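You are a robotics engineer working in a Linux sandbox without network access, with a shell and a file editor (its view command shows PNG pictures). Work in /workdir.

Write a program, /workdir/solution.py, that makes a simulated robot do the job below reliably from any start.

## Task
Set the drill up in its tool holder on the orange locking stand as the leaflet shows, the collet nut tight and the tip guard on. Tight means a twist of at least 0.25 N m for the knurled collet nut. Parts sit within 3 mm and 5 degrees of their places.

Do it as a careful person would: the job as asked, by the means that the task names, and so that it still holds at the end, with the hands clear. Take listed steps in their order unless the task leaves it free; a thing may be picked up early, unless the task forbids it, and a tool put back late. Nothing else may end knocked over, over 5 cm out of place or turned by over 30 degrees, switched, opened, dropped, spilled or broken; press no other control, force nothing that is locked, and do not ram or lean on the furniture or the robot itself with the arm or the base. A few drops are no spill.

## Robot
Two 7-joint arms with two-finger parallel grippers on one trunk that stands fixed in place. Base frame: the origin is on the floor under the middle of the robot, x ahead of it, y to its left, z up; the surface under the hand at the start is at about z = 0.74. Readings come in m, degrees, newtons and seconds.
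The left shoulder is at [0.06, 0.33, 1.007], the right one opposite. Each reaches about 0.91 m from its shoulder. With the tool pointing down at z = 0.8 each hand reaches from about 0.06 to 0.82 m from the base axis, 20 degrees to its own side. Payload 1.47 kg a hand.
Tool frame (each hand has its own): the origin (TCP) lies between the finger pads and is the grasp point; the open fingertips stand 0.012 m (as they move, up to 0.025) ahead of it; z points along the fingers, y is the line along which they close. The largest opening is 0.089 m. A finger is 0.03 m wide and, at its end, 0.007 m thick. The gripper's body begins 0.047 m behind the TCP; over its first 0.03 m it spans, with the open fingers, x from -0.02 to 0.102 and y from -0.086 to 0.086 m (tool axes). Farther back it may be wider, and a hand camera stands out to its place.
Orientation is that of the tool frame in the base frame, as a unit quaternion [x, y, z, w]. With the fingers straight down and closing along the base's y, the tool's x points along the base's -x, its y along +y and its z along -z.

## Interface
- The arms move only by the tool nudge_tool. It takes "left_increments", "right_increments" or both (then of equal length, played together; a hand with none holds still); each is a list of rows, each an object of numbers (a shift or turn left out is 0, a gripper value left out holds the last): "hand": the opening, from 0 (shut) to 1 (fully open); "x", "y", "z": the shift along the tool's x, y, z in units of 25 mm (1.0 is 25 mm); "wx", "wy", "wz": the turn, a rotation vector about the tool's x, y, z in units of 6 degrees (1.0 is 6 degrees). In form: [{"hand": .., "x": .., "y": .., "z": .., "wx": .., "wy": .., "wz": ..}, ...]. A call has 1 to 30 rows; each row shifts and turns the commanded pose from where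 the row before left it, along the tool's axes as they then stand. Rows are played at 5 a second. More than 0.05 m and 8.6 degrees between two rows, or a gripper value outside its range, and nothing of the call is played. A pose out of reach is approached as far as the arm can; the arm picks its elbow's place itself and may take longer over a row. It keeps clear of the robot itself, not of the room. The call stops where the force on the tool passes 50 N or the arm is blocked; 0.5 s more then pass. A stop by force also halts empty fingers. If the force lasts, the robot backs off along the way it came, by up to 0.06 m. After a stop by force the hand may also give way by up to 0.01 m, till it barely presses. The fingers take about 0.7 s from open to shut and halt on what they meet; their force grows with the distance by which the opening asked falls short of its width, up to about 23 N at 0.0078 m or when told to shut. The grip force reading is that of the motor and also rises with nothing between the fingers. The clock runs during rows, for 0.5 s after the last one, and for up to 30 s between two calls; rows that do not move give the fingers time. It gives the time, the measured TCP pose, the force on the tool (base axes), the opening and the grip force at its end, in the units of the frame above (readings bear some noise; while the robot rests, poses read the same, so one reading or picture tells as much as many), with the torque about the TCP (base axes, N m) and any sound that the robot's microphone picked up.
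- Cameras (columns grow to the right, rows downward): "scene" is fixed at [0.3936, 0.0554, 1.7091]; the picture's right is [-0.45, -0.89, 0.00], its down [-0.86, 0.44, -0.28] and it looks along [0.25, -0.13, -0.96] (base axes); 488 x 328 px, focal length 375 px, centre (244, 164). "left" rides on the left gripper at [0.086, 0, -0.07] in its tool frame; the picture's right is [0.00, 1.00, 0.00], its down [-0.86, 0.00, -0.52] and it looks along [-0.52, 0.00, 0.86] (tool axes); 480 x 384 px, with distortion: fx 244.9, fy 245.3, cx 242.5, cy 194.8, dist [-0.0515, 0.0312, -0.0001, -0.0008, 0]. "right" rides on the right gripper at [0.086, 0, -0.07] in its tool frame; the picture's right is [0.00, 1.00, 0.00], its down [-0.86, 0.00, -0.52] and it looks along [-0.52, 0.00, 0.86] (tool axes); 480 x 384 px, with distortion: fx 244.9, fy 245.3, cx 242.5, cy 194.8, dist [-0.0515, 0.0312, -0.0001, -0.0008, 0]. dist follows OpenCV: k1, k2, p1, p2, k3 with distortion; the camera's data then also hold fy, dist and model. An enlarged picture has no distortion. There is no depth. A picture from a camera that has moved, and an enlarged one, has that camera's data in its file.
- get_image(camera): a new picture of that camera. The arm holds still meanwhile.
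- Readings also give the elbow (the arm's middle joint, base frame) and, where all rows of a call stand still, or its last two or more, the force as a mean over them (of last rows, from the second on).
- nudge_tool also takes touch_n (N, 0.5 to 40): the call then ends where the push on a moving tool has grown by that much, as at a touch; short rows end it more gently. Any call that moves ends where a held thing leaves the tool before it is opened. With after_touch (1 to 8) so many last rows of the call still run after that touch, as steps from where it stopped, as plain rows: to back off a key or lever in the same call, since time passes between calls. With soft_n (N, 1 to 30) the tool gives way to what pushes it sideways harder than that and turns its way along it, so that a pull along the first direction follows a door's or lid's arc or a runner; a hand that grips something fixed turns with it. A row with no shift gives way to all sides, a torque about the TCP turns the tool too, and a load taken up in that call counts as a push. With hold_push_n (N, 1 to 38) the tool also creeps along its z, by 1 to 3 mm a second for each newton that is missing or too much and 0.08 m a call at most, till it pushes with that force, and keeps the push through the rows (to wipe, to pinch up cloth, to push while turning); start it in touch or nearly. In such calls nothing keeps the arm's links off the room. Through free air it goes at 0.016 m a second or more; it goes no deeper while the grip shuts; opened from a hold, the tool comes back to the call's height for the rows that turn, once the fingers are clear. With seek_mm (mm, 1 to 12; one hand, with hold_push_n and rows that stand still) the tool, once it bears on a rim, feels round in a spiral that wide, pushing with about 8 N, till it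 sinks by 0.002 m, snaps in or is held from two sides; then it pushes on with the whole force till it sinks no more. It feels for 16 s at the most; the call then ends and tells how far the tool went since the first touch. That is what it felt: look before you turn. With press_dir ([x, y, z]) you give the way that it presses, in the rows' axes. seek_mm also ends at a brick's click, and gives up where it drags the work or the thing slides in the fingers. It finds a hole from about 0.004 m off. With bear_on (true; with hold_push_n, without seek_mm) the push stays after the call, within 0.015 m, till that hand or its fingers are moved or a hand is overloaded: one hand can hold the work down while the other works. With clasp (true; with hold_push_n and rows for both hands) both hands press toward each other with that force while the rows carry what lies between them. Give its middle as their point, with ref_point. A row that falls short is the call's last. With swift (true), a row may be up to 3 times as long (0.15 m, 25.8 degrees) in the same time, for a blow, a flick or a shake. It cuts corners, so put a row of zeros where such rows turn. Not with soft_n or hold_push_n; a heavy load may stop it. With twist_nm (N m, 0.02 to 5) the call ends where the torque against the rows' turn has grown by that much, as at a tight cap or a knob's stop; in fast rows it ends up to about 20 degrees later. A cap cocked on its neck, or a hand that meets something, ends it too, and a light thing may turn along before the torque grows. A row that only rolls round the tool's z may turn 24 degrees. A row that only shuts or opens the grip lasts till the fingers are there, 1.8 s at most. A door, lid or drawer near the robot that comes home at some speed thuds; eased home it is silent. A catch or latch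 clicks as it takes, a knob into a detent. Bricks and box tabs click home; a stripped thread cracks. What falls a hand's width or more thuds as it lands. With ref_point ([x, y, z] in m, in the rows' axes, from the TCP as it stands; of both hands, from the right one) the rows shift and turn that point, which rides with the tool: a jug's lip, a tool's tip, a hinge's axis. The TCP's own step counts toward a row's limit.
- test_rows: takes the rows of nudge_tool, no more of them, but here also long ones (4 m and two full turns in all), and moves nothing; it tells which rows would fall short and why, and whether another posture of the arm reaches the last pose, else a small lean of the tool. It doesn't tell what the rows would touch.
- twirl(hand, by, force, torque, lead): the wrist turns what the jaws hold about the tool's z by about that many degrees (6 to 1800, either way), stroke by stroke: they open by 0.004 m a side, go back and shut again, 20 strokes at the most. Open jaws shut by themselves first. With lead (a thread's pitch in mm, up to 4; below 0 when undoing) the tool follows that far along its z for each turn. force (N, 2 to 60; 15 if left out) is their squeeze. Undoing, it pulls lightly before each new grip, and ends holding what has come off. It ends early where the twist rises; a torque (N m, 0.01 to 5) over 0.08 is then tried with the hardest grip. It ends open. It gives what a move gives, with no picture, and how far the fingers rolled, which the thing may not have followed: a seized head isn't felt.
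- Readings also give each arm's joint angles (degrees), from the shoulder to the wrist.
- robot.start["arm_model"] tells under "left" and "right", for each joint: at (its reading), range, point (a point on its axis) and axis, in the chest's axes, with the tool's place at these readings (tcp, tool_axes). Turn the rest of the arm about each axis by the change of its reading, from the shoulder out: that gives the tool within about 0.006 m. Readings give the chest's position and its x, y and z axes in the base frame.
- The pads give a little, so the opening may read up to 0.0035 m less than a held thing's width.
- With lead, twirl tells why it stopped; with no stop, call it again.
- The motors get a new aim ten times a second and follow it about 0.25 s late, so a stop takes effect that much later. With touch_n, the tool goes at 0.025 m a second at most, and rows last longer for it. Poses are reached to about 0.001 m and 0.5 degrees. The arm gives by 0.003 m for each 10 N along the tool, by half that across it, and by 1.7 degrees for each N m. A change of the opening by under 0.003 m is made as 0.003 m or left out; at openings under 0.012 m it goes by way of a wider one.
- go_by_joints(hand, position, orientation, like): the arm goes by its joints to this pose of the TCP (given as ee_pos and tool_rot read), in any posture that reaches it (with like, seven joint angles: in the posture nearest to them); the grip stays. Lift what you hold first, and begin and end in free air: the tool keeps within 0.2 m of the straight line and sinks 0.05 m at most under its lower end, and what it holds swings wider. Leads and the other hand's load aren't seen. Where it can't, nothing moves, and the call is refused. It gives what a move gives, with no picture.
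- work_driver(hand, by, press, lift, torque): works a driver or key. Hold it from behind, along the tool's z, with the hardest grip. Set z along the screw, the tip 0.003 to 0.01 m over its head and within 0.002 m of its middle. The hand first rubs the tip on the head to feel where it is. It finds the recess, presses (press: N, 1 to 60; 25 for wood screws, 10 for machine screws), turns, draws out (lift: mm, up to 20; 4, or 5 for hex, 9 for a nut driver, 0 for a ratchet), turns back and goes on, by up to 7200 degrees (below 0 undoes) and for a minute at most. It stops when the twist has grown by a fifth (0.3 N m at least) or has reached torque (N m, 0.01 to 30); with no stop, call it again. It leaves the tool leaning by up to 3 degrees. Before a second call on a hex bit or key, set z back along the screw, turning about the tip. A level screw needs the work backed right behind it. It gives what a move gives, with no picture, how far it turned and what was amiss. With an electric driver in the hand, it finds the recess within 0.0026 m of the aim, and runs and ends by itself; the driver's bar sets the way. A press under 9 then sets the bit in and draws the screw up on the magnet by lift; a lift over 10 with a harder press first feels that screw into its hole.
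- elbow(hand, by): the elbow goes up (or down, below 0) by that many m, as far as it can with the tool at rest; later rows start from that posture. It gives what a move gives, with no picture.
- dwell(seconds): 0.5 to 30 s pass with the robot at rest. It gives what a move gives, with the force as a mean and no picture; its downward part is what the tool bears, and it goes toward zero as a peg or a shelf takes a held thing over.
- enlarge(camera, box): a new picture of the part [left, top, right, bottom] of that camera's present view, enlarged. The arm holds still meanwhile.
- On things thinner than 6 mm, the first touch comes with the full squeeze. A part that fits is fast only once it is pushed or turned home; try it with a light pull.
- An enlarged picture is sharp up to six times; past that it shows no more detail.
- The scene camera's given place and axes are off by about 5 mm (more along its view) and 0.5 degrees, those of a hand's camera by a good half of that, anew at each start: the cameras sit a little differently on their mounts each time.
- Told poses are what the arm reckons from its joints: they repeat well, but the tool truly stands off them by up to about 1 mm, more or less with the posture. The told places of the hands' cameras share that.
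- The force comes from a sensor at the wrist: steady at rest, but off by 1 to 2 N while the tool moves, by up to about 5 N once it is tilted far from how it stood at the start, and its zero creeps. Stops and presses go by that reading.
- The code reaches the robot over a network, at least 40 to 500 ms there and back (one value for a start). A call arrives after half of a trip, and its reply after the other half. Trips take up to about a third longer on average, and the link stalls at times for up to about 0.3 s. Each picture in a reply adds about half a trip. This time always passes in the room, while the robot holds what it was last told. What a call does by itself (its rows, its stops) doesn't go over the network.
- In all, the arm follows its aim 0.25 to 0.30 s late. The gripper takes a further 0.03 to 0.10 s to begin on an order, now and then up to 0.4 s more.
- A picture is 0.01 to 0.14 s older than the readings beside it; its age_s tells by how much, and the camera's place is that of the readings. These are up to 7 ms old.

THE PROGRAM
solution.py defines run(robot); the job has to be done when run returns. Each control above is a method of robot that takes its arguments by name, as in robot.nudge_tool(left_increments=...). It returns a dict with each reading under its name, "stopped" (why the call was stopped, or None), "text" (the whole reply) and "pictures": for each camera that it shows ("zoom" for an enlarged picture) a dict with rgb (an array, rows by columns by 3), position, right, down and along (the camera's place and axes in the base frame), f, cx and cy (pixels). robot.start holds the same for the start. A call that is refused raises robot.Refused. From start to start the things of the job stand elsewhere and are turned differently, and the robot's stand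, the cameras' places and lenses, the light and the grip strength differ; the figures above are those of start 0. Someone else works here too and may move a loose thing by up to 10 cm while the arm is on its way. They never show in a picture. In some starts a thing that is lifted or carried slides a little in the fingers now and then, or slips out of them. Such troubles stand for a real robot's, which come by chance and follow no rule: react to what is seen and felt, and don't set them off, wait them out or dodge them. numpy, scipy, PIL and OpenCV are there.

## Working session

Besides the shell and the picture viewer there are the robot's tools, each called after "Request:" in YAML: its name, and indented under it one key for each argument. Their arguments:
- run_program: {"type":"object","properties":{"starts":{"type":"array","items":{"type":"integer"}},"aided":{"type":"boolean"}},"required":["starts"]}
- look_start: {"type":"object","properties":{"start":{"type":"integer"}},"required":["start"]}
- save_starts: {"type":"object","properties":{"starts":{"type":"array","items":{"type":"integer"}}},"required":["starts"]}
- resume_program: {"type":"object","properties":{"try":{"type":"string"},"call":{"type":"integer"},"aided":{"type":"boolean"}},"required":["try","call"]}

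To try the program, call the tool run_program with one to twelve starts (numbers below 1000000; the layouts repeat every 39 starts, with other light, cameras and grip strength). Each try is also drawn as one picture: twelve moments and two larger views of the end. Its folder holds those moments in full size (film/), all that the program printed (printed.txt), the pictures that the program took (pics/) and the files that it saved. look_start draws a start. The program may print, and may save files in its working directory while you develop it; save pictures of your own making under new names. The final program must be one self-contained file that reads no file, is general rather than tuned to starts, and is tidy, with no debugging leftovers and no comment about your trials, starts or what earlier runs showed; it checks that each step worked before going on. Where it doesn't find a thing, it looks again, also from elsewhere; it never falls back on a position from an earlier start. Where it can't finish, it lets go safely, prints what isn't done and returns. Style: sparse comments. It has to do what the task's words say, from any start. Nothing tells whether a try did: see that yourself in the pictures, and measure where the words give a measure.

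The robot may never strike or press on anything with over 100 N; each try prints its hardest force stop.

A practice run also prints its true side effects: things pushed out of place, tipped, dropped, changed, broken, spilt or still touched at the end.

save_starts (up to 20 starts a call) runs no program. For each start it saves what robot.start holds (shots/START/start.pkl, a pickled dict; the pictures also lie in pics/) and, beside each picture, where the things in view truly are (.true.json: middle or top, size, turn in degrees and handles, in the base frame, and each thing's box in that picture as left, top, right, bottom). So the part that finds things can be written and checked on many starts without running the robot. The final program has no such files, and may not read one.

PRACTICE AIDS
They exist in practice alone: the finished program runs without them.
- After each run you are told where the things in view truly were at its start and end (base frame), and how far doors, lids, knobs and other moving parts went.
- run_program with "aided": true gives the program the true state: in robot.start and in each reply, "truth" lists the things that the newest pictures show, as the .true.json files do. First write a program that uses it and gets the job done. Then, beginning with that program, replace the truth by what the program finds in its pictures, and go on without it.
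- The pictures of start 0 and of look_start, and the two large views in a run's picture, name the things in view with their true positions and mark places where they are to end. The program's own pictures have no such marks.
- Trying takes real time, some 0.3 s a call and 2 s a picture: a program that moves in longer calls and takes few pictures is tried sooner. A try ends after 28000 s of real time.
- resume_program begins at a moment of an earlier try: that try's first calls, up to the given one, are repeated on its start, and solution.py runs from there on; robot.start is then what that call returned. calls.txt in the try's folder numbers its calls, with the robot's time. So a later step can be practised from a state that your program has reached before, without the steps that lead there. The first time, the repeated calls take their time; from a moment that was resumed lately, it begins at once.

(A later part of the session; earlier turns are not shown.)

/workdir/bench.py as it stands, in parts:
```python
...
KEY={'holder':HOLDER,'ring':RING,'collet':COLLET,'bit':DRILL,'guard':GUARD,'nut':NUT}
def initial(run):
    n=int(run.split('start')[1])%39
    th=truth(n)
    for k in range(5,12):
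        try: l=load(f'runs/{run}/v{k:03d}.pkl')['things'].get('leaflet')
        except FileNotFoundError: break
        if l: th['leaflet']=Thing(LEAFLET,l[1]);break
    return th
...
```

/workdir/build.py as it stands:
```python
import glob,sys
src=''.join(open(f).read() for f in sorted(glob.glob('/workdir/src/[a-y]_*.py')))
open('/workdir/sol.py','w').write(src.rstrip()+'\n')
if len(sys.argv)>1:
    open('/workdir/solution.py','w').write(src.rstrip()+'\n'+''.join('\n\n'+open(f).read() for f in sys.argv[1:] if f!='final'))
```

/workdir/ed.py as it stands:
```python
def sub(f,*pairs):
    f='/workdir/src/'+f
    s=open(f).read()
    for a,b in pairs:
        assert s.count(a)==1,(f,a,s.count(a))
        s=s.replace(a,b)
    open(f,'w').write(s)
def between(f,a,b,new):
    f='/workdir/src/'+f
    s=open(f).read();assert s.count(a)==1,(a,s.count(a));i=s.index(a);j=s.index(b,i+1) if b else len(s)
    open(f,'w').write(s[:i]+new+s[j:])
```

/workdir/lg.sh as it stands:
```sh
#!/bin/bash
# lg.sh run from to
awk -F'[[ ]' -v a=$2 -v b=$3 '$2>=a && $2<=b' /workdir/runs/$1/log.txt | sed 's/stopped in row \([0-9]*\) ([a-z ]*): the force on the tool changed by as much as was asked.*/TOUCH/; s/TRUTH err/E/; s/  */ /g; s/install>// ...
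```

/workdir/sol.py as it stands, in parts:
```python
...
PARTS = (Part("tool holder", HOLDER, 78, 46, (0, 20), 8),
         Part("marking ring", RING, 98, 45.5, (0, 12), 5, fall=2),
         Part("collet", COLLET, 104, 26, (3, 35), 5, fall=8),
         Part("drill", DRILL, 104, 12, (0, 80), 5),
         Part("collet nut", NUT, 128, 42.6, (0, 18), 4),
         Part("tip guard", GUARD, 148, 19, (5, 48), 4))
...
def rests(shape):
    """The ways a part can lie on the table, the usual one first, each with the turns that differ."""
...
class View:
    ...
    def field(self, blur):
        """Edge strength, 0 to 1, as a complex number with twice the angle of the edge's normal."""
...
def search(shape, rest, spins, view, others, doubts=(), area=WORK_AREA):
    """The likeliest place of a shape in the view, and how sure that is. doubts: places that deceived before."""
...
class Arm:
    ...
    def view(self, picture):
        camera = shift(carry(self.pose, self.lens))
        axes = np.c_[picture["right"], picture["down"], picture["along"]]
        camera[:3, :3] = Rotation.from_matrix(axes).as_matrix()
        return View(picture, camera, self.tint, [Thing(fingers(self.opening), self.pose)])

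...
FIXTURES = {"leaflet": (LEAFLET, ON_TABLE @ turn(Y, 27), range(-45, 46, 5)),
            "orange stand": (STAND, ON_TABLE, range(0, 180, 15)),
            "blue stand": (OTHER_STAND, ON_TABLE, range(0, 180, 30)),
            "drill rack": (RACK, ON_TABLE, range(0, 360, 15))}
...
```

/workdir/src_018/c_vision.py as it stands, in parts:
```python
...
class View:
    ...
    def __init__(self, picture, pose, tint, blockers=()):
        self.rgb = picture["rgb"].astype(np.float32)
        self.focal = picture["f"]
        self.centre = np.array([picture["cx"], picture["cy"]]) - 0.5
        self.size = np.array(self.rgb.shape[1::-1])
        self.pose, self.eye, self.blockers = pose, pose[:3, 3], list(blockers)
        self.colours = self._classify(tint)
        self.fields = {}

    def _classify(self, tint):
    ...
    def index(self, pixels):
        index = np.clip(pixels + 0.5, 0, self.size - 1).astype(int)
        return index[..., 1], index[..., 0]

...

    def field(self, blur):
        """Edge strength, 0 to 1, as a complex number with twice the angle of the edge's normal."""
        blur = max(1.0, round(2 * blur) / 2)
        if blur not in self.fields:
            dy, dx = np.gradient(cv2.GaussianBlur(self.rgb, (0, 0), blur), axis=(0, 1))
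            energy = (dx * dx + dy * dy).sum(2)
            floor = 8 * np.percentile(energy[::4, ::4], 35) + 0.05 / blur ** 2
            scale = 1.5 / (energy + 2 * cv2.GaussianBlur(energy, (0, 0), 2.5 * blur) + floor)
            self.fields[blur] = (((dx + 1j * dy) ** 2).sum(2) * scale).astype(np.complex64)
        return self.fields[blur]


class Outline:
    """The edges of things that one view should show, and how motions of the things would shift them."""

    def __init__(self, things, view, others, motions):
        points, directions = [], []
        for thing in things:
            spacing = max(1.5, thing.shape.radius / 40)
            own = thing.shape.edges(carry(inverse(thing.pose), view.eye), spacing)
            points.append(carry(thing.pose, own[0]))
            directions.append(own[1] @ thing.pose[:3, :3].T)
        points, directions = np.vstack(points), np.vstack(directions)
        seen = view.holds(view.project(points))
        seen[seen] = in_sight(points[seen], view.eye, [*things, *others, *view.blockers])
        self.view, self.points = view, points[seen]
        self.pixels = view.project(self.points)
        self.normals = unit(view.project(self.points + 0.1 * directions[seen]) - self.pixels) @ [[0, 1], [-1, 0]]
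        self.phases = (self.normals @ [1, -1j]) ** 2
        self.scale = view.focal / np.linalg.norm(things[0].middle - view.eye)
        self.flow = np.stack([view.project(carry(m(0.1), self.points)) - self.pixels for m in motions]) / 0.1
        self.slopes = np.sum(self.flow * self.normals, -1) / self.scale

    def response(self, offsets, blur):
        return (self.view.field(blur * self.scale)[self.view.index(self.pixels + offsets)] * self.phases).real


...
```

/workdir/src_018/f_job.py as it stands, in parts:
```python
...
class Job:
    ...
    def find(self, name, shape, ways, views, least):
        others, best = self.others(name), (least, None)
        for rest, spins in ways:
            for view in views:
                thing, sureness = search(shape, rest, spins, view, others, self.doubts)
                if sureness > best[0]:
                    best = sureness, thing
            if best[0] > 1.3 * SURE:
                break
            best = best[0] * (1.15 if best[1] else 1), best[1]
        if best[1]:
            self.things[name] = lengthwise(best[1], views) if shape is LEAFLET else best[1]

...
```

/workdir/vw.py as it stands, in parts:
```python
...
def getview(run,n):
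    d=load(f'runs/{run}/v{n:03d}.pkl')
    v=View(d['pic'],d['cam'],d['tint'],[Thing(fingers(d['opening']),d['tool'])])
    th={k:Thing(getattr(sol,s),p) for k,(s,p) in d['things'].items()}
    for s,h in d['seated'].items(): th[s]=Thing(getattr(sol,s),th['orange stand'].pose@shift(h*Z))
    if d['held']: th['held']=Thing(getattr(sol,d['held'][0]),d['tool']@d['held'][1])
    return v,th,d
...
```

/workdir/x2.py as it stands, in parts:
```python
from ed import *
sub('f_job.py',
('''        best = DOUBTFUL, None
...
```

Request:
run_program:
  starts: [79,81,82,83,84,85,87,88,91,93,94,95]
  aided: true

```text
start 79: the program ran to its end; ended at 455 s after 191 calls; force stops 0; side effects: none; picture: runs/018_start79/film.png
truly, at the start (base frame, m): tool holder middle [0.63, 0.193, 0.762], turned -175.0 degrees; marking ring middle [0.641, 0.365, 0.746], turned -33.0 degrees; collet middle [0.694, 0.171, 0.76], turned 124.0 degrees; drill bit middle [0.69, -0.075, 0.786], turned 180.0 degrees; tip guard middle [0.528, 0.118, 0.764], turned -86.0 degrees; knurled collet nut middle [0.447, 0.122, 0.753], turned -29.0 degrees
truly, at the end (base frame, m): tool holder middle [0.63, 0.1, 0.809], turned -90.0 degrees; marking ring middle [0.63, 0.1, 0.844], turned -72.0 degrees; collet middle [0.63, 0.1, 0.864], turned 116.0 degrees; drill bit middle [0.63, 0.1, 0.886], turned -171.0 degrees; tip guard middle [0.63, 0.1, 0.912], turned -67.0 degrees; knurled collet nut middle [0.63, 0.1, 0.875], turned -42.0 degrees
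The drill is set up. real 854 s

start 81: the program ran to its end; ended at 629 s after 346 calls; force stops 0; side effects: none; picture: runs/018_start81/film.png
truly, at the start (base frame, m): tool holder middle [0.538, 0.06, 0.762], turned -91.0 degrees; marking ring middle [0.62, 0.337, 0.746], turned -20.0 degrees; collet middle [0.418, 0.163, 0.76], turned -72.0 degrees; drill bit middle [0.69, -0.125, 0.786], turned 180.0 degrees; tip guard middle [0.634, -0.11, 0.764], turned 172.0 degrees; knurled collet nut middle [0.836, -0.215, 0.753], turned 150.0 degrees
truly, at the end (base frame, m): tool holder middle [0.63, 0.049, 0.809], turned -91.0 degrees; marking ring middle [0.63, 0.049, 0.844], turned -50.0 degrees; collet middle [0.63, 0.05, 0.864], turned 41.0 degrees; drill bit middle [0.63, 0.049, 0.886], turned -160.0 degrees; tip guard middle [0.63, 0.049, 0.912], turned -168.0 degrees; knurled collet nut middle [0.63, 0.049, 0.875], turned 157.0 degrees
the collet left the fingers; trying again
the collet nut left the fingers; trying again
the collet nut left the fingers; trying again
The drill is set up. real 1085 s

start 82: the program ran to its end; ended at 481 s after 193 calls; force stops 0; side effects: none; picture: runs/018_start82/film.png
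truly, at the start (base frame, m): tool holder middle [0.611, 0.187, 0.762], turned 171.0 degrees; marking ring middle [0.429, -0.008, 0.746], turned -173.0 degrees; collet middle [0.497, 0.068, 0.76], turned -51.0 degrees; drill bit middle [0.64, -0.225, 0.786], turned 180.0 degrees; tip guard middle [0.495, -0.133, 0.764], turned 70.0 degrees; knurled collet nut middle [0.58, -0.177, 0.753], turned 76.0 degrees
truly, at the end (base frame, m): tool holder middle [0.58, -0.05, 0.809], turned -91.0 degrees; marking ring middle [0.58, -0.05, 0.844], turned -179.0 degrees; collet middle [0.58, -0.051, 0.864], turned -59.0 degrees; drill bit middle [0.58, -0.051, 0.886], turned -162.0 degrees; tip guard middle [0.58, -0.051, 0.912], turned 90.0 degrees; knurled collet nut middle [0.58, -0.05, 0.875], turned 60.0 degrees
The drill is set up. real 843 s

start 83: the program ran to its end; ended at 572 s after 250 calls; force stops 0; side effects: none; picture: runs/018_start83/film.png
truly, at the start (base frame, m): tool holder middle [0.729, -0.09, 0.762], turned 89.0 degrees; marking ring middle [0.697, 0.229, 0.746], turned 17.0 degrees; collet middle [0.516, 0.282, 0.76], turned 123.0 degrees; drill bit middle [0.69, -0.175, 0.786], turned 180.0 degrees; tip guard middle [0.589, -0.096, 0.764], turned 138.0 degrees; knurled collet nut middle [0.516, -0.158, 0.753], turned 4.0 degrees
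truly, at the end (base frame, m): tool holder middle [0.63, 0.0, 0.809], turned 89.0 degrees; marking ring middle [0.63, 0.0, 0.844], turned -4.0 degrees; collet middle [0.63, 0.0, 0.864], turned 93.0 degrees; drill bit middle [0.631, 0.0, 0.886], turned -172.0 degrees; tip guard middle [0.63, 0.0, 0.912], turned 168.0 degrees; knurled collet nut middle [0.63, 0.0, 0.875], turned -7.0 degrees
the tool holder left the fingers; trying again
The drill is set up. real 969 s

start 84: the program ran to its end; ended at 533 s after 275 calls; force stops 0; side effects: none; picture: runs/018_start84/film.png
truly, at the start (base frame, m): tool holder middle [0.586, 0.155, 0.762], turned -171.0 degrees; marking ring middle [0.504, 0.111, 0.746], turned -114.0 degrees; collet middle [0.569, -0.025, 0.76], turned -33.0 degrees; drill bit middle [0.69, -0.125, 0.786], turned 180.0 degrees; tip guard middle [0.624, -0.054, 0.764], turned 62.0 degrees; knurled collet nut middle [0.733, 0.004, 0.753], turned -82.0 degrees
truly, at the end (base frame, m): tool holder middle [0.63, 0.049, 0.809], turned -91.0 degrees; marking ring middle [0.63, 0.049, 0.844], turned -96.0 degrees; collet middle [0.63, 0.05, 0.864], turned 163.0 degrees; drill bit middle [0.63, 0.049, 0.886], turned -161.0 degrees; tip guard middle [0.63, 0.05, 0.912], turned 72.0 degrees; knurled collet nut middle [0.63, 0.049, 0.875], turned -87.0 degrees
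the collet left the fingers; trying again
The drill is set up. real 1008 s

start 85: the program ran to its end; ended at 425 s after 206 calls; force stops 0; side effects: none; picture: runs/018_start85/film.png
truly, at the start (base frame, m): tool holder middle [0.507, -0.004, 0.762], turned -129.0 degrees; marking ring middle [0.437, 0.32, 0.746], turned 132.0 degrees; collet middle [0.442, -0.008, 0.76], turned 107.0 degrees; drill bit middle [0.64, -0.075, 0.786], turned 180.0 degrees; tip guard middle [0.821, -0.083, 0.764], turned 72.0 degrees; knurled collet nut middle [0.511, 0.137, 0.753], turned -34.0 degrees
truly, at the end (base frame, m): tool holder middle [0.58, 0.099, 0.809], turned 91.0 degrees; marking ring middle [0.58, 0.099, 0.844], turned 104.0 degrees; collet middle [0.58, 0.1, 0.864], turned 127.0 degrees; drill bit middle [0.58, 0.099, 0.886], turned -167.0 degrees; tip guard middle [0.58, 0.1, 0.912], turned 102.0 degrees; knurled collet nut middle [0.58, 0.099, 0.875], turned -84.0 degrees
The drill is set up. real 812 s

start 87: the program ran to its end; ended at 444 s after 197 calls; force stops 0; side effects: none; picture: runs/018_start87/film.png
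truly, at the start (base frame, m): tool holder middle [0.658, 0.132, 0.762], turned 14.0 degrees; marking ring middle [0.42, -0.038, 0.746], turned 115.0 degrees; collet middle [0.583, -0.262, 0.76], turned 88.0 degrees; drill bit middle [0.69, -0.275, 0.786], turned 180.0 degrees; tip guard middle [0.545, -0.017, 0.764], turned 1.0 degrees; knurled collet nut middle [0.828, -0.394, 0.753], turned 89.0 degrees
truly, at the end (base frame, m): tool holder middle [0.63, -0.1, 0.809], turned -89.0 degrees; marking ring middle [0.63, -0.1, 0.844], turned 86.0 degrees; collet middle [0.63, -0.1, 0.864], turned 109.0 degrees; drill bit middle [0.63, -0.1, 0.886], turned -157.0 degrees; tip guard middle [0.631, -0.1, 0.912], turned -9.0 degrees; knurled collet nut middle [0.63, -0.1, 0.875], turned 75.0 degrees
The drill is set up. real 800 s

start 88: the program ran to its end; ended at 420 s after 201 calls; force stops 0; side effects: none; picture: runs/018_start88/film.png
truly, at the start (base frame, m): tool holder middle [0.456, -0.113, 0.762], turned 119.0 degrees; marking ring middle [0.567, 0.173, 0.746], turned 47.0 degrees; collet middle [0.598, 0.294, 0.76], turned -139.0 degrees; drill bit middle [0.69, -0.275, 0.786], turned 180.0 degrees; tip guard middle [0.717, -0.194, 0.764], turned 156.0 degrees; knurled collet nut middle [0.546, 0.091, 0.753], turned -7.0 degrees
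truly, at the end (base frame, m): tool holder middle [0.63, -0.1, 0.809], turned 90.0 degrees; marking ring middle [0.63, -0.1, 0.844], turned 18.0 degrees; collet middle [0.63, -0.1, 0.864], turned -173.0 degrees; drill bit middle [0.631, -0.1, 0.886], turned -162.0 degrees; tip guard middle [0.631, -0.101, 0.912], turned 166.0 degrees; knurled collet nut middle [0.63, -0.1, 0.875], turned -37.0 degrees
The drill is set up. real 813 s

start 91: the program ran to its end; ended at 450 s after 199 calls; force stops 0; side effects: none; picture: runs/018_start91/film.png
truly, at the start (base frame, m): tool holder middle [0.583, 0.208, 0.762], turned 145.0 degrees; marking ring middle [0.707, 0.044, 0.746], turned -29.0 degrees; collet middle [0.522, 0.254, 0.76], turned 13.0 degrees; drill bit middle [0.64, -0.225, 0.786], turned 180.0 degrees; tip guard middle [0.669, -0.04, 0.764], turned 151.0 degrees; knurled collet nut middle [0.727, -0.162, 0.753], turned 151.0 degrees
truly, at the end (base frame, m): tool holder middle [0.58, -0.051, 0.809], turned -89.0 degrees; marking ring middle [0.58, -0.05, 0.844], turned -37.0 degrees; collet middle [0.58, -0.051, 0.864], turned -19.0 degrees; drill bit middle [0.58, -0.051, 0.886], turned -159.0 degrees; tip guard middle [0.58, -0.051, 0.912], turned 150.0 degrees; knurled collet nut middle [0.58, -0.051, 0.875], turned 144.0 degrees
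The drill is set up. real 850 s

start 93: the program ran to its end; ended at 595 s after 254 calls; force stops 0; side effects: none; picture: runs/018_start93/film.png
truly, at the start (base frame, m): tool holder middle [0.651, -0.031, 0.762], turned -82.0 degrees; marking ring middle [0.471, 0.199, 0.746], turned -157.0 degrees; collet middle [0.384, 0.133, 0.76], turned -10.0 degrees; drill bit middle [0.64, -0.225, 0.786], turned 180.0 degrees; tip guard middle [0.549, -0.227, 0.764], turned 155.0 degrees; knurled collet nut middle [0.405, 0.001, 0.753], turned 114.0 degrees
truly, at the end (base frame, m): tool holder middle [0.58, -0.051, 0.809], turned -91.0 degrees; marking ring middle [0.58, -0.051, 0.844], turned -176.0 degrees; collet middle [0.58, -0.051, 0.864], turned -45.0 degrees; drill bit middle [0.58, -0.051, 0.886], turned -160.0 degrees; tip guard middle [0.58, -0.05, 0.912], turned 165.0 degrees; knurled collet nut middle [0.58, -0.051, 0.875], turned 80.0 degrees
The drill is set up. real 1051 s

start 94: the program ran to its end; ended at 543 s after 252 calls; force stops 0; side effects: none; picture: runs/018_start94/film.png
truly, at the start (base frame, m): tool holder middle [0.538, 0.01, 0.762], turned 66.0 degrees; marking ring middle [0.71, 0.125, 0.746], turned 117.0 degrees; collet middle [0.479, 0.229, 0.76], turned -176.0 degrees; drill bit middle [0.69, -0.175, 0.786], turned 180.0 degrees; tip guard middle [0.522, -0.107, 0.764], turned 137.0 degrees; knurled collet nut middle [0.517, 0.125, 0.753], turned -87.0 degrees
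truly, at the end (base frame, m): tool holder middle [0.63, 0.0, 0.809], turned 91.0 degrees; marking ring middle [0.63, 0.0, 0.844], turned 108.0 degrees; collet middle [0.63, 0.0, 0.864], turned 173.0 degrees; drill bit middle [0.63, 0.0, 0.886], turned -158.0 degrees; tip guard middle [0.631, 0.0, 0.912], turned 136.0 degrees; knurled collet nut middle [0.63, 0.0, 0.875], turned -148.0 degrees
the tool holder left the fingers; trying again
The drill is set up. real 956 s

start 95: the program ran to its end; ended at 441 s after 213 calls; force stops 0; side effects: none; picture: runs/018_start95/film.png
truly, at the start (base frame, m): tool holder middle [0.434, 0.326, 0.762], turned 16.0 degrees; marking ring middle [0.714, 0.312, 0.746], turned -121.0 degrees; collet middle [0.486, -0.013, 0.76], turned 131.0 degrees; drill bit middle [0.64, -0.025, 0.786], turned 180.0 degrees; tip guard middle [0.68, 0.105, 0.764], turned 122.0 degrees; knurled collet nut middle [0.717, 0.018, 0.753], turned -11.0 degrees
truly, at the end (base frame, m): tool holder middle [0.58, 0.149, 0.809], turned -89.0 degrees; marking ring middle [0.58, 0.149, 0.844], turned -129.0 degrees; collet middle [0.58, 0.149, 0.864], turned 150.0 degrees; drill bit middle [0.58, 0.149, 0.886], turned -168.0 degrees; tip guard middle [0.581, 0.149, 0.912], turned 132.0 degrees; knurled collet nut middle [0.58, 0.149, 0.875], turned -6.0 degrees
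The drill is set up. real 816 s
```

View /workdir/runs/018_start81/film.png

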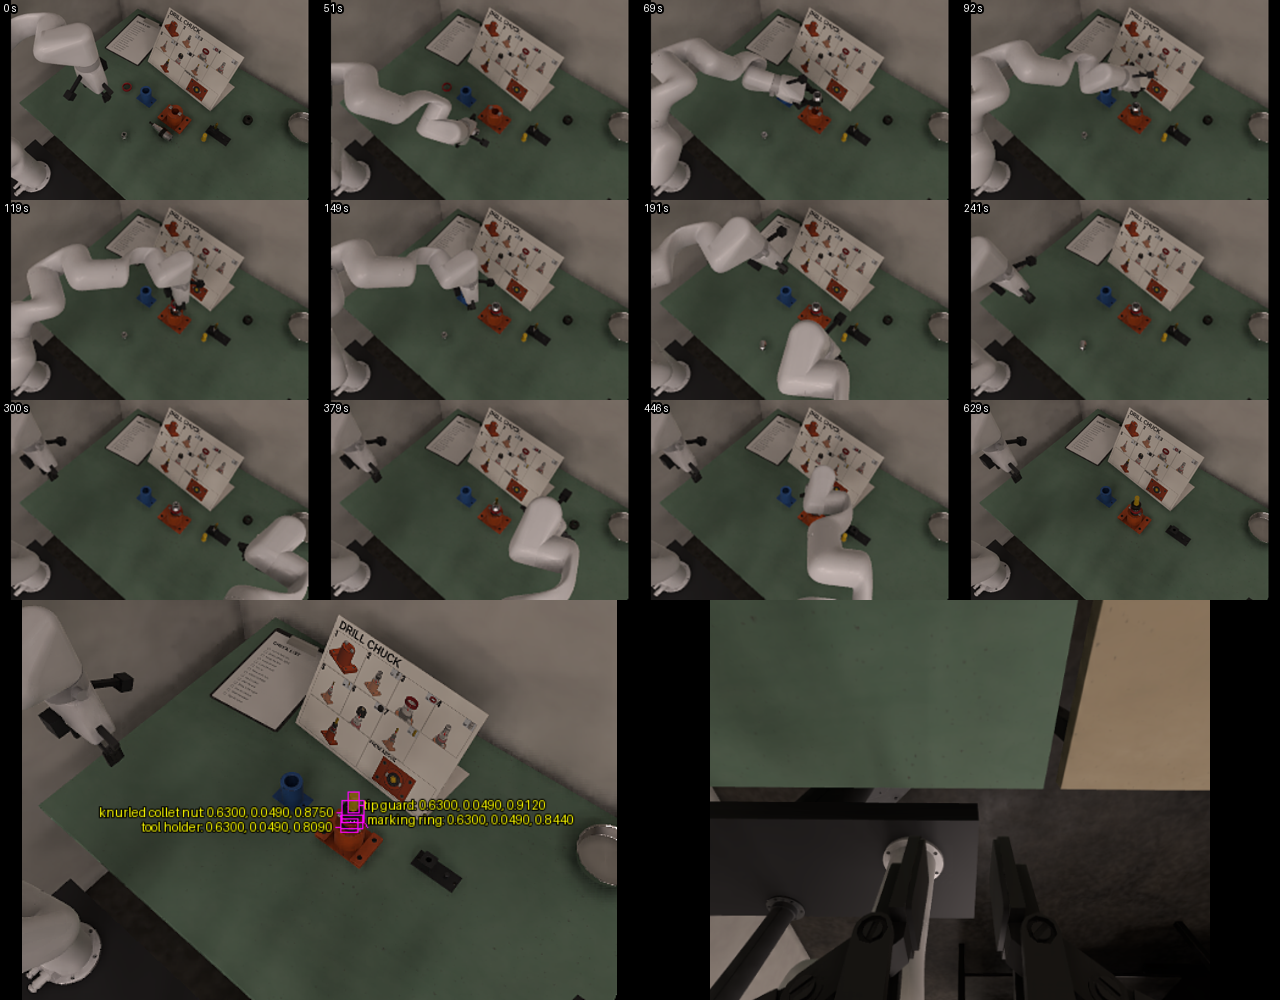

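```bash
cd /workdir; for r in runs/018_*; do echo == $r $(grep -o 'rss [0-9]* cpu [0-9]*' $r/log.txt | tail -1) surveys $(grep -c 'VIEW.*survey' $r/log.txt); grep -E "TROUBLE|REFUSED|twirl|HEIGHT_OF|PLAN none" $r/log.txt | cut -c1-220 | grep -v HEIGHT_OF; grep HEIGHT_OF $r/log.txt | awk '{printf "%.1f ", $4}'; echo; done
```

```text
== runs/018_start79 rss 359 cpu 53 surveys 4
[157 t353]   twirl l [629.5  98.9 893.4] F [0.3, 0.0, -0.4] w64.4   {'fingers rolled': 1080.0, 'strokes': 7}
[158 t400]   twirl l [629.2  98.7 892.8] F [0.3, 0.0, -0.4] w64.0  the twist at the wrist rose to the torque asked for {'fingers rolled': 392.0, 'strokes': 5}
78.3 97.4 104.1 102.9 127.5 122.2 148.2 
== runs/018_start81 rss 380 cpu 105 surveys 16
[87 t161] TROUBLE install>take>lift the collet left the fingers
[168 t260] REFUSED go_by_joints it found no way there; nothing moved
[227 t353] TROUBLE install>take>lift the collet nut left the fingers
[259 t395] TROUBLE install>take>lift the collet nut left the fingers
[313 t530]   twirl r [630.1  50.1 892.3] F [0.0, -0.2, 0.4] w63.5   {'fingers rolled': 1070.0, 'strokes': 7}
[314 t576]   twirl r [630.3  49.9 891.8] F [0.0, 0.0, 0.3] w63.5  the twist at the wrist rose to the torque asked for {'fingers rolled': 392.0, 'strokes': 5}
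76.9 97.2 0.0 102.8 101.8 0.0 0.0 127.4 121.6 148.3 
== runs/018_start82 rss 336 cpu 53 surveys 4
[158 t373]   twirl r [580.2 -51.4 891.9] F [-0.1, -0.2, -0.6] w64.2   {'fingers rolled': 1100.0, 'strokes': 7}
[159 t419]   twirl r [580.2 -50.6 891.6] F [-0.4, -0.2, -0.6] w65.0  the twist at the wrist rose to the torque asked for {'fingers rolled': 373.0, 'strokes': 5}
77.7 97.6 103.7 101.4 127.1 120.9 146.7 
== runs/018_start83 rss 375 cpu 67 surveys 6
[29 t63] TROUBLE install>take>lift the tool holder left the fingers
[214 t465]   twirl r [628.9   0.2 891.9] F [-0.3, 0.2, 0.0] w64.5   {'fingers rolled': 1080.0, 'strokes': 7}
[215 t512]   twirl r [628.7   0.1 890.7] F [-0.1, 0.3, 0.2] w64.9  the twist at the wrist rose to the torque asked for {'fingers rolled': 392.0, 'strokes': 5}
0.0 88.7 78.4 97.0 103.7 101.7 128.1 122.2 147.4 
== runs/018_start84 rss 351 cpu 88 surveys 8
[86 t148] TROUBLE install>insert>approach>travel the collet left the fingers
[128 t195] PLAN none collet 0.6s
[242 t437]   twirl r [630.2  49.3 893.4] F [-0.2, -0.1, 0.0] w63.7   {'fingers rolled': 1070.0, 'strokes': 7}
[243 t483]   twirl r [630.6  49.5 893.5] F [-0.3, -0.4, 0.1] w63.7  the twist at the wrist rose to the torque asked for {'fingers rolled': 392.0, 'strokes': 5}
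78.6 97.7 0.0 103.6 102.5 127.5 121.4 147.3 
== runs/018_start85 rss 332 cpu 60 surveys 6
[172 t330]   twirl l [580.5  99.8 891.9] F [-0.2, -0.1, 0.4] w64.3   {'fingers rolled': 1090.0, 'strokes': 7}
[173 t375]   twirl l [580.7  99.  889.8] F [-0.2, -0.1, 0.4] w64.3  the twist at the wrist rose to the torque asked for {'fingers rolled': 362.0, 'strokes': 5}
78.4 97.0 104.1 102.1 127.5 121.6 147.5 
== runs/018_start87 rss 339 cpu 56 surveys 4
[162 t344]   twirl r [630.3 -99.8 892.9] F [0.1, -0.2, -0.1] w64.4   {'fingers rolled': 1080.0, 'strokes': 7}
[163 t389]   twirl r [629.8 -99.5 892.1] F [0.2, -0.4, 0.4] w63.9  the twist at the wrist rose to the torque asked for {'fingers rolled': 385.0, 'strokes': 5}
77.8 97.7 103.3 101.4 127.3 121.3 147.7 
== runs/018_start88 rss 324 cpu 55 surveys 4
[164 t317]   twirl r [629.7 -99.5 892.5] F [0.2, 0.5, -0.2] w64.0   {'fingers rolled': 1070.0, 'strokes': 7}
[165 t371]   twirl r [629.5 -99.9 893. ] F [0.0, 0.5, -0.4] w64.0  the twist at the wrist rose to the torque asked for {'fingers rolled': 392.0, 'strokes': 6}
77.2 97.1 103.7 101.6 127.6 121.4 148.1 
== runs/018_start91 rss 354 cpu 58 surveys 4
[165 t351]   twirl r [580.1 -50.1 893. ] F [0.4, 1.0, 0.7] w63.9   {'fingers rolled': 1090.0, 'strokes': 7}
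[166 t396]   twirl r [579.9 -50.5 892.1] F [0.3, 0.9, 0.5] w64.3  the twist at the wrist rose to the torque asked for {'fingers rolled': 377.0, 'strokes': 5}
77.3 96.8 103.0 101.6 127.5 121.2 147.8 
== runs/018_start93 rss 326 cpu 89 surveys 8
[18 t20] PLAN none tool holder 31.5s
[219 t488]   twirl r [580.2 -50.6 893.6] F [0.0, -0.6, 0.9] w64.0   {'fingers rolled': 1090.0, 'strokes': 7}
[220 t534]   twirl r [579.7 -51.2 893.5] F [-0.1, -0.4, 0.8] w64.0  the twist at the wrist rose to the torque asked for {'fingers rolled': 372.0, 'strokes': 5}
78.3 98.2 103.4 102.2 127.5 121.3 147.3 
== runs/018_start94 rss 331 cpu 70 surveys 6
[29 t60] TROUBLE install>take>lift the tool holder left the fingers
[216 t438]   twirl r [630.3  -1.3 893. ] F [0.0, 0.1, 0.4] w64.0   {'fingers rolled': 1080.0, 'strokes': 7}
[217 t484]   twirl r [630.1  -1.7 892.1] F [0.0, -0.1, 0.4] w64.4  the twist at the wrist rose to the torque asked for {'fingers rolled': 392.0, 'strokes': 5}
0.0 88.0 77.3 97.0 103.5 101.0 127.6 121.0 147.0 
== runs/018_start95 rss 328 cpu 53 surveys 6
[180 t347]   twirl l [579.3 148.9 892.7] F [-0.5, 0.3, 0.0] w63.6   {'fingers rolled': 1090.0, 'strokes': 7}
[181 t392]   twirl l [579.7 148.6 892.8] F [-0.6, 0.6, 0.0] w63.3  the twist at the wrist rose to the torque asked for {'fingers rolled': 362.0, 'strokes': 5}
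77.5 96.8 102.9 101.8 127.3 121.6 147.5 
```

```bash
cd /workdir && export OMP_NUM_THREADS=1 OPENBLAS_NUM_THREADS=1 && cat vw.py | head -30; cat > t_mem.py <<'E'
import resource
def rss(): return resource.getrusage(0).ru_maxrss//1024
from bench import *
import tracemalloc
print('base',rss())
tracemalloc.start()
def pk(name):
    c,p=tracemalloc.get_traced_memory();print(name,'now %d peak %d'%(c>>20,p>>20),'rss',rss());tracemalloc.reset_peak()
v,th,d=getview('018_start79',2);pk('view');print(v.rgb.shape)
v.field(1);pk('field')
th0=initial('018_start79')
for k,(sh,rest,spins) in FIXTURES.items():
    r=search(sh,rest,spins,v,[]);pk(k)
for p in PARTS:
    r=search(p.shape,*rests(p.shape)[0],v,[th0[k] for k in th0 if k not in KEY]);pk(p.name)
print(sorted(v.fields))
E
python3 t_mem.py
```

```text
from tl import *
import sol
def getview(run,n):
    d=load(f'runs/{run}/v{n:03d}.pkl')
    v=View(d['pic'],d['cam'],d['tint'],[Thing(fingers(d['opening']),d['tool'])])
    th={k:Thing(getattr(sol,s),p) for k,(s,p) in d['things'].items()}
    for s,h in d['seated'].items(): th[s]=Thing(getattr(sol,s),th['orange stand'].pose@shift(h*Z))
    if d['held']: th['held']=Thing(getattr(sol,d['held'][0]),d['tool']@d['held'][1])
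    return v,th,d
def plain(v,scale=1,gamma=1.5): return cv2.resize((255*np.clip(v.rgb[...,::-1]/255,0,1)**(1/gamma)).astype('u1'),None,fx=scale,fy=scale,interpolation=cv2.INTER_CUBIC)
if __name__=='__main__':
    run=sys.argv[1];ims=[];mode=sys.argv[2]
    for n in map(int,sys.argv[3:]):
        v,th,d=getview(run,n);sc=min(1.3,650/v.size[0])
        im=draw(v,list(th.values()),scale=sc) if th and mode=='o' else plain(v,sc)
        cv2.putText(im,f"{n} {d['stack'].split('>')[-1]}",(4,16),0,.55,(255,255,255),1);ims.append(im[:520])
    mont(ims,'v/vw.png',3)
base 91
view now 16 peak 58 rss 151
(1086, 928, 3)
field now 24 peak 77 rss 188
leaflet now 93 peak 149 rss 256
orange stand now 101 peak 162 rss 267
blue stand now 101 peak 133 rss 267
drill rack now 101 peak 134 rss 267
tool holder now 101 peak 134 rss 267
marking ring now 101 peak 136 rss 267
collet now 102 peak 157 rss 267
drill now 102 peak 135 rss 267
collet nut now 102 peak 145 rss 267
tip guard now 102 peak 136 rss 267
[1.0, 1.5, 2.0, 2.5, 3.0, 3.5, 4.0, 4.5, 5.0, 6.0, 6.5]
```

```bash
cd /workdir && export OMP_NUM_THREADS=1 OPENBLAS_NUM_THREADS=1 && python3 - <<'E'
from ed import *
between('c_vision.py','    def field(self, blur):','class Outline:','''    @lru_cache(maxsize=7)
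    def field(self, blur):
        """Edge strength, 0 to 1, as a complex number with twice the angle of the edge's normal."""
        dy, dx = np.gradient(cv2.GaussianBlur(self.rgb, (0, 0), blur), axis=(0, 1))
        xx, xy, yy = (np.einsum("ijk,ijk->ij", a, b) for a, b in ((dx, dx), (dx, dy), (dy, dy)))
        energy = xx + yy
        floor = 8 * np.percentile(energy[::4, ::4], 35) + 0.05 / blur ** 2
        scale = 1.5 / (energy + 2 * cv2.GaussianBlur(energy, (0, 0), 2.5 * blur) + floor)
        return ((xx - yy + 2j * xy) * scale).astype(np.complex64)


''')
sub('c_vision.py',('''        self.fields = {}
''',''),('''        return (self.view.field(blur * self.scale)[self.view.index(self.pixels + offsets)] * self.phases).real
''','''        field = self.view.field(max(1.0, round(2 * blur * self.scale) / 2))
        return (field[self.view.index(self.pixels + offsets)] * self.phases).real
'''))
sub('f_job.py',('''        for view in views:
            view.fields.clear()
''',''))
E
python3 build.py; sed -i 's/^print(sorted(v.fields))/print(View.field.cache_info())/' t_mem.py; time python3 t_mem.py; grep -h "PLAN" runs/018_*/log.txt | awk '{print $NF}' | tr -d s | sort -n | tail -8; grep -h "EXAMINE" runs/018_*/log.txt | awk '{print $(NF-1)}' | tr -d q | sort -n | head -20 | xargs
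```

```text
base 91
view now 16 peak 58 rss 151
(1086, 928, 3)
field now 24 peak 74 rss 176
leaflet now 70 peak 130 rss 244
orange stand now 70 peak 135 rss 244
blue stand now 70 peak 103 rss 244
drill rack now 70 peak 103 rss 244
tool holder now 70 peak 103 rss 244
marking ring now 71 peak 105 rss 244
collet now 71 peak 126 rss 244
drill now 71 peak 104 rss 244
collet nut now 71 peak 115 rss 244
tip guard now 71 peak 106 rss 244
CacheInfo(hits=334, misses=11, maxsize=7, currsize=7)
17.9
18.6
19.9
19.9
28.9
29.3
29.7
31.5
0.00 0.00 0.45 0.47 0.47 0.47 0.47 0.47 0.47 0.48 0.49 0.49 0.50 0.50 0.50 0.52 0.52 0.52 0.52 0.53
real	0m8.787s
user	0m8.595s
sys	0m0.207s
```

```bash
cd /workdir && cat drop.py; cat lq.sh; grep -h "RECHECK" runs/018_*/log.txt | sort | uniq -c | head -20; ./lq.sh 018_start84 80 150 200 | head -120
```

```text
# ---- development: practise drops
_D = dict(rng=None, due={})
def _drop(arm):
    rng = _D["rng"]; part = arm.part; _D["due"][part] = "done"
    a = rng.normal(0, 1, 4) * [0.25, 0.25, 0.6, 0.6] * rng.uniform(0.2, 1)
    row = dict(x=float(a[0]), y=float(a[1]), wx=float(np.clip(a[2], -.9, .9)), wy=float(np.clip(a[3], -.9, .9)))
    _log("DROP", part.name, "from", arm.load.middle)
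    arm.part = None; arm.aimed = None
    arm.nudge([dict(row, hand=(part.width + 6) / FULL_OPENING), row, row, {}, {}, {}]); arm.grip(0)
    if arm.opening > 5:
        arm.part = part; return
    raise Dropped(f"practice drop of the {part.name}")
def _due(arm):
    if _D["rng"] is None: _D["rng"] = np.random.default_rng(int(arm.robot.start["pictures"]["scene"]["rgb"].sum()) + _SEED)
    return arm.part and _D["due"].setdefault(arm.part, _D["rng"].choice(["lift", "travel"], p=[.6, .4]) if arm.part.name in _WHICH else "done")
_lift0 = Job.lift
def _lift(self, arm, *a):
    if _due(arm) == "lift":
        arm.line(shift(_D["rng"].uniform(25, 75) * Z) @ arm.pose, pace=12); _drop(arm)
    return _lift0(self, arm, *a)
Job.lift = _lift
_go0 = Arm.go
def _go(self, joints, *a):
    if _due(self) == "travel":
        _go0(self, self.joints + (joints - self.joints) * _D["rng"].uniform(0.1, 0.9)); _drop(self)
    return _go0(self, joints, *a)
Arm.go = _go
_SEED = 1; _WHICH = [p.name for p in PARTS]
#!/bin/bash
# lq.sh run from to : log without plain moves
/workdir/lg.sh $1 $2 $3 ${4:-150} | grep -vE "^\[[0-9]+ t[0-9]+\] (go_by|nudge)[^T]*$|VIEW.*survey|TEXT|STAND " | sed 's/ lens.*//'
[80 t138] VIEW 13 take>look_closely left
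[80 t138] EXAMINE 13 COLLET [569.3 -25.5 760. ] ax [ 0 0 100] E [ 0.3 -0.5 0. ] tilt 0 est 0.0 d [-0.9 -0.2 0. ] 0deg q0.65 0s
[80 t138] PLAN collet left cost 9.6/5.1/1.1 lean 0 tip [ 0. -0. 24.] tilt 0 open 38 0.1s
[85 t147] STATION cost 3.4 [630.2 50.1 900.7] fall 8.0 [ 23. 36. 5. 77. -3. 67. -12.]
[86 t148] TROUBLE insert>approach>travel the collet left the fingers
[89 t151] VIEW 14 recover>check>height_of>look_at_stand left
[89 t151] HEIGHT_OF None
[106 t161] FIND leaflet LEAFLET [908.4 353.8 832.6] ax [45 4 89] 4.0s
[106 t161] FIND collet None 5.7s
[122 t178] FIND collet COLLET [684.5 35.8 753. ] ax [79 61 0] E [ 5.5 5.8 -5. ] tilt 112 est 90.0 4.8s
[122 t178] PLAN collet left cost 21.8/10.7/6.3 lean 90 tip [ 8. -0. 41.] tilt 0 open 32 0.8s
[128 t195] VIEW 19 take>look_closely left
[128 t195] EXAMINE 19 COLLET [680.3 30.9 758. ] ax [ 77 52 -37] E [ 1.3 0.9 -0. ] tilt 112 est 111.9 d [-4.2 -4.9 5. ] 22deg q0.47 3s
[128 t195] PLAN none collet 0.6s
[128 t195] PLAN collet left cost 31.1/12.1/7.1 lean 105 tip [ 3.9 -0. 39. ] tilt 7 open 32 0.6s
[131 t201] VIEW 20 rearrange>take>look_closely left
[131 t201] EXAMINE 20 COLLET [680. 31. 758.] ax [ 77 51 -37] E [ 1. 1. -0.] tilt 112 est 111.9 d [-0.3 0.1 0. ] 0deg q0.50 3s
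[131 t201] PLAN collet left cost 31.7/12.1/7.7 lean 105 tip [ 3.9 -0. 39. ] tilt 7 open 32 0.0s
[136 t212] STATION cost 11.9 [409.7 -28.2 773.4] fall 0.0 [ 40. 19. 4. 135. -13. 12. 16.]
[140 t222] nudge l [410.8 -28.4 774.4] F [-0.1, -0.4, -1.6] w25.2 {'touch_n': 3.5} TOUCH
[142 t225] PLAN collet left cost 15.7/10.0/1.3 lean 80 tip [ 7.9 -0. 39.6] tilt 10 open 38 2.6s
[145 t230] VIEW 21 take>look_closely left
[145 t230] EXAMINE 21 COLLET [401.2 -20.1 753. ] ax [ 76 -65 0] E [ 1.2 -1.1 -0. ] tilt 90 est 90.0 d [ 1.2 -0.1 0. ] 1deg q0.53 2s
[145 t230] PLAN collet left cost 15.3/10.0/0.9 lean 80 tip [ 7.9 -0. 39.6] tilt 10 open 38 0.0s
[150 t240] STATION cost 4.4 [618.6 59.2 896.2] fall 8.0 [ 21. 42. 2. 129. -8. -71. 0.]
```

```bash
cd /workdir && python3 build.py dbg.py && cat > sm.sh <<'E'
#!/bin/bash
# sm.sh 018 : summary of a batch
for r in runs/$1_*; do echo == $r $(grep -o 'rss [0-9]* cpu [0-9]*' $r/log.txt | tail -1) surveys $(grep -c 'VIEW.*survey' $r/log.txt) "|" $(grep HEIGHT_OF $r/log.txt | awk '{printf "%.1f ", $4}'); grep -E "TROUBLE|REFUSED|PLAN none|DROP|LOWER False" $r/log.txt | cut -c1-170; done
E
chmod +x sm.sh
```

```text
(no output)
```

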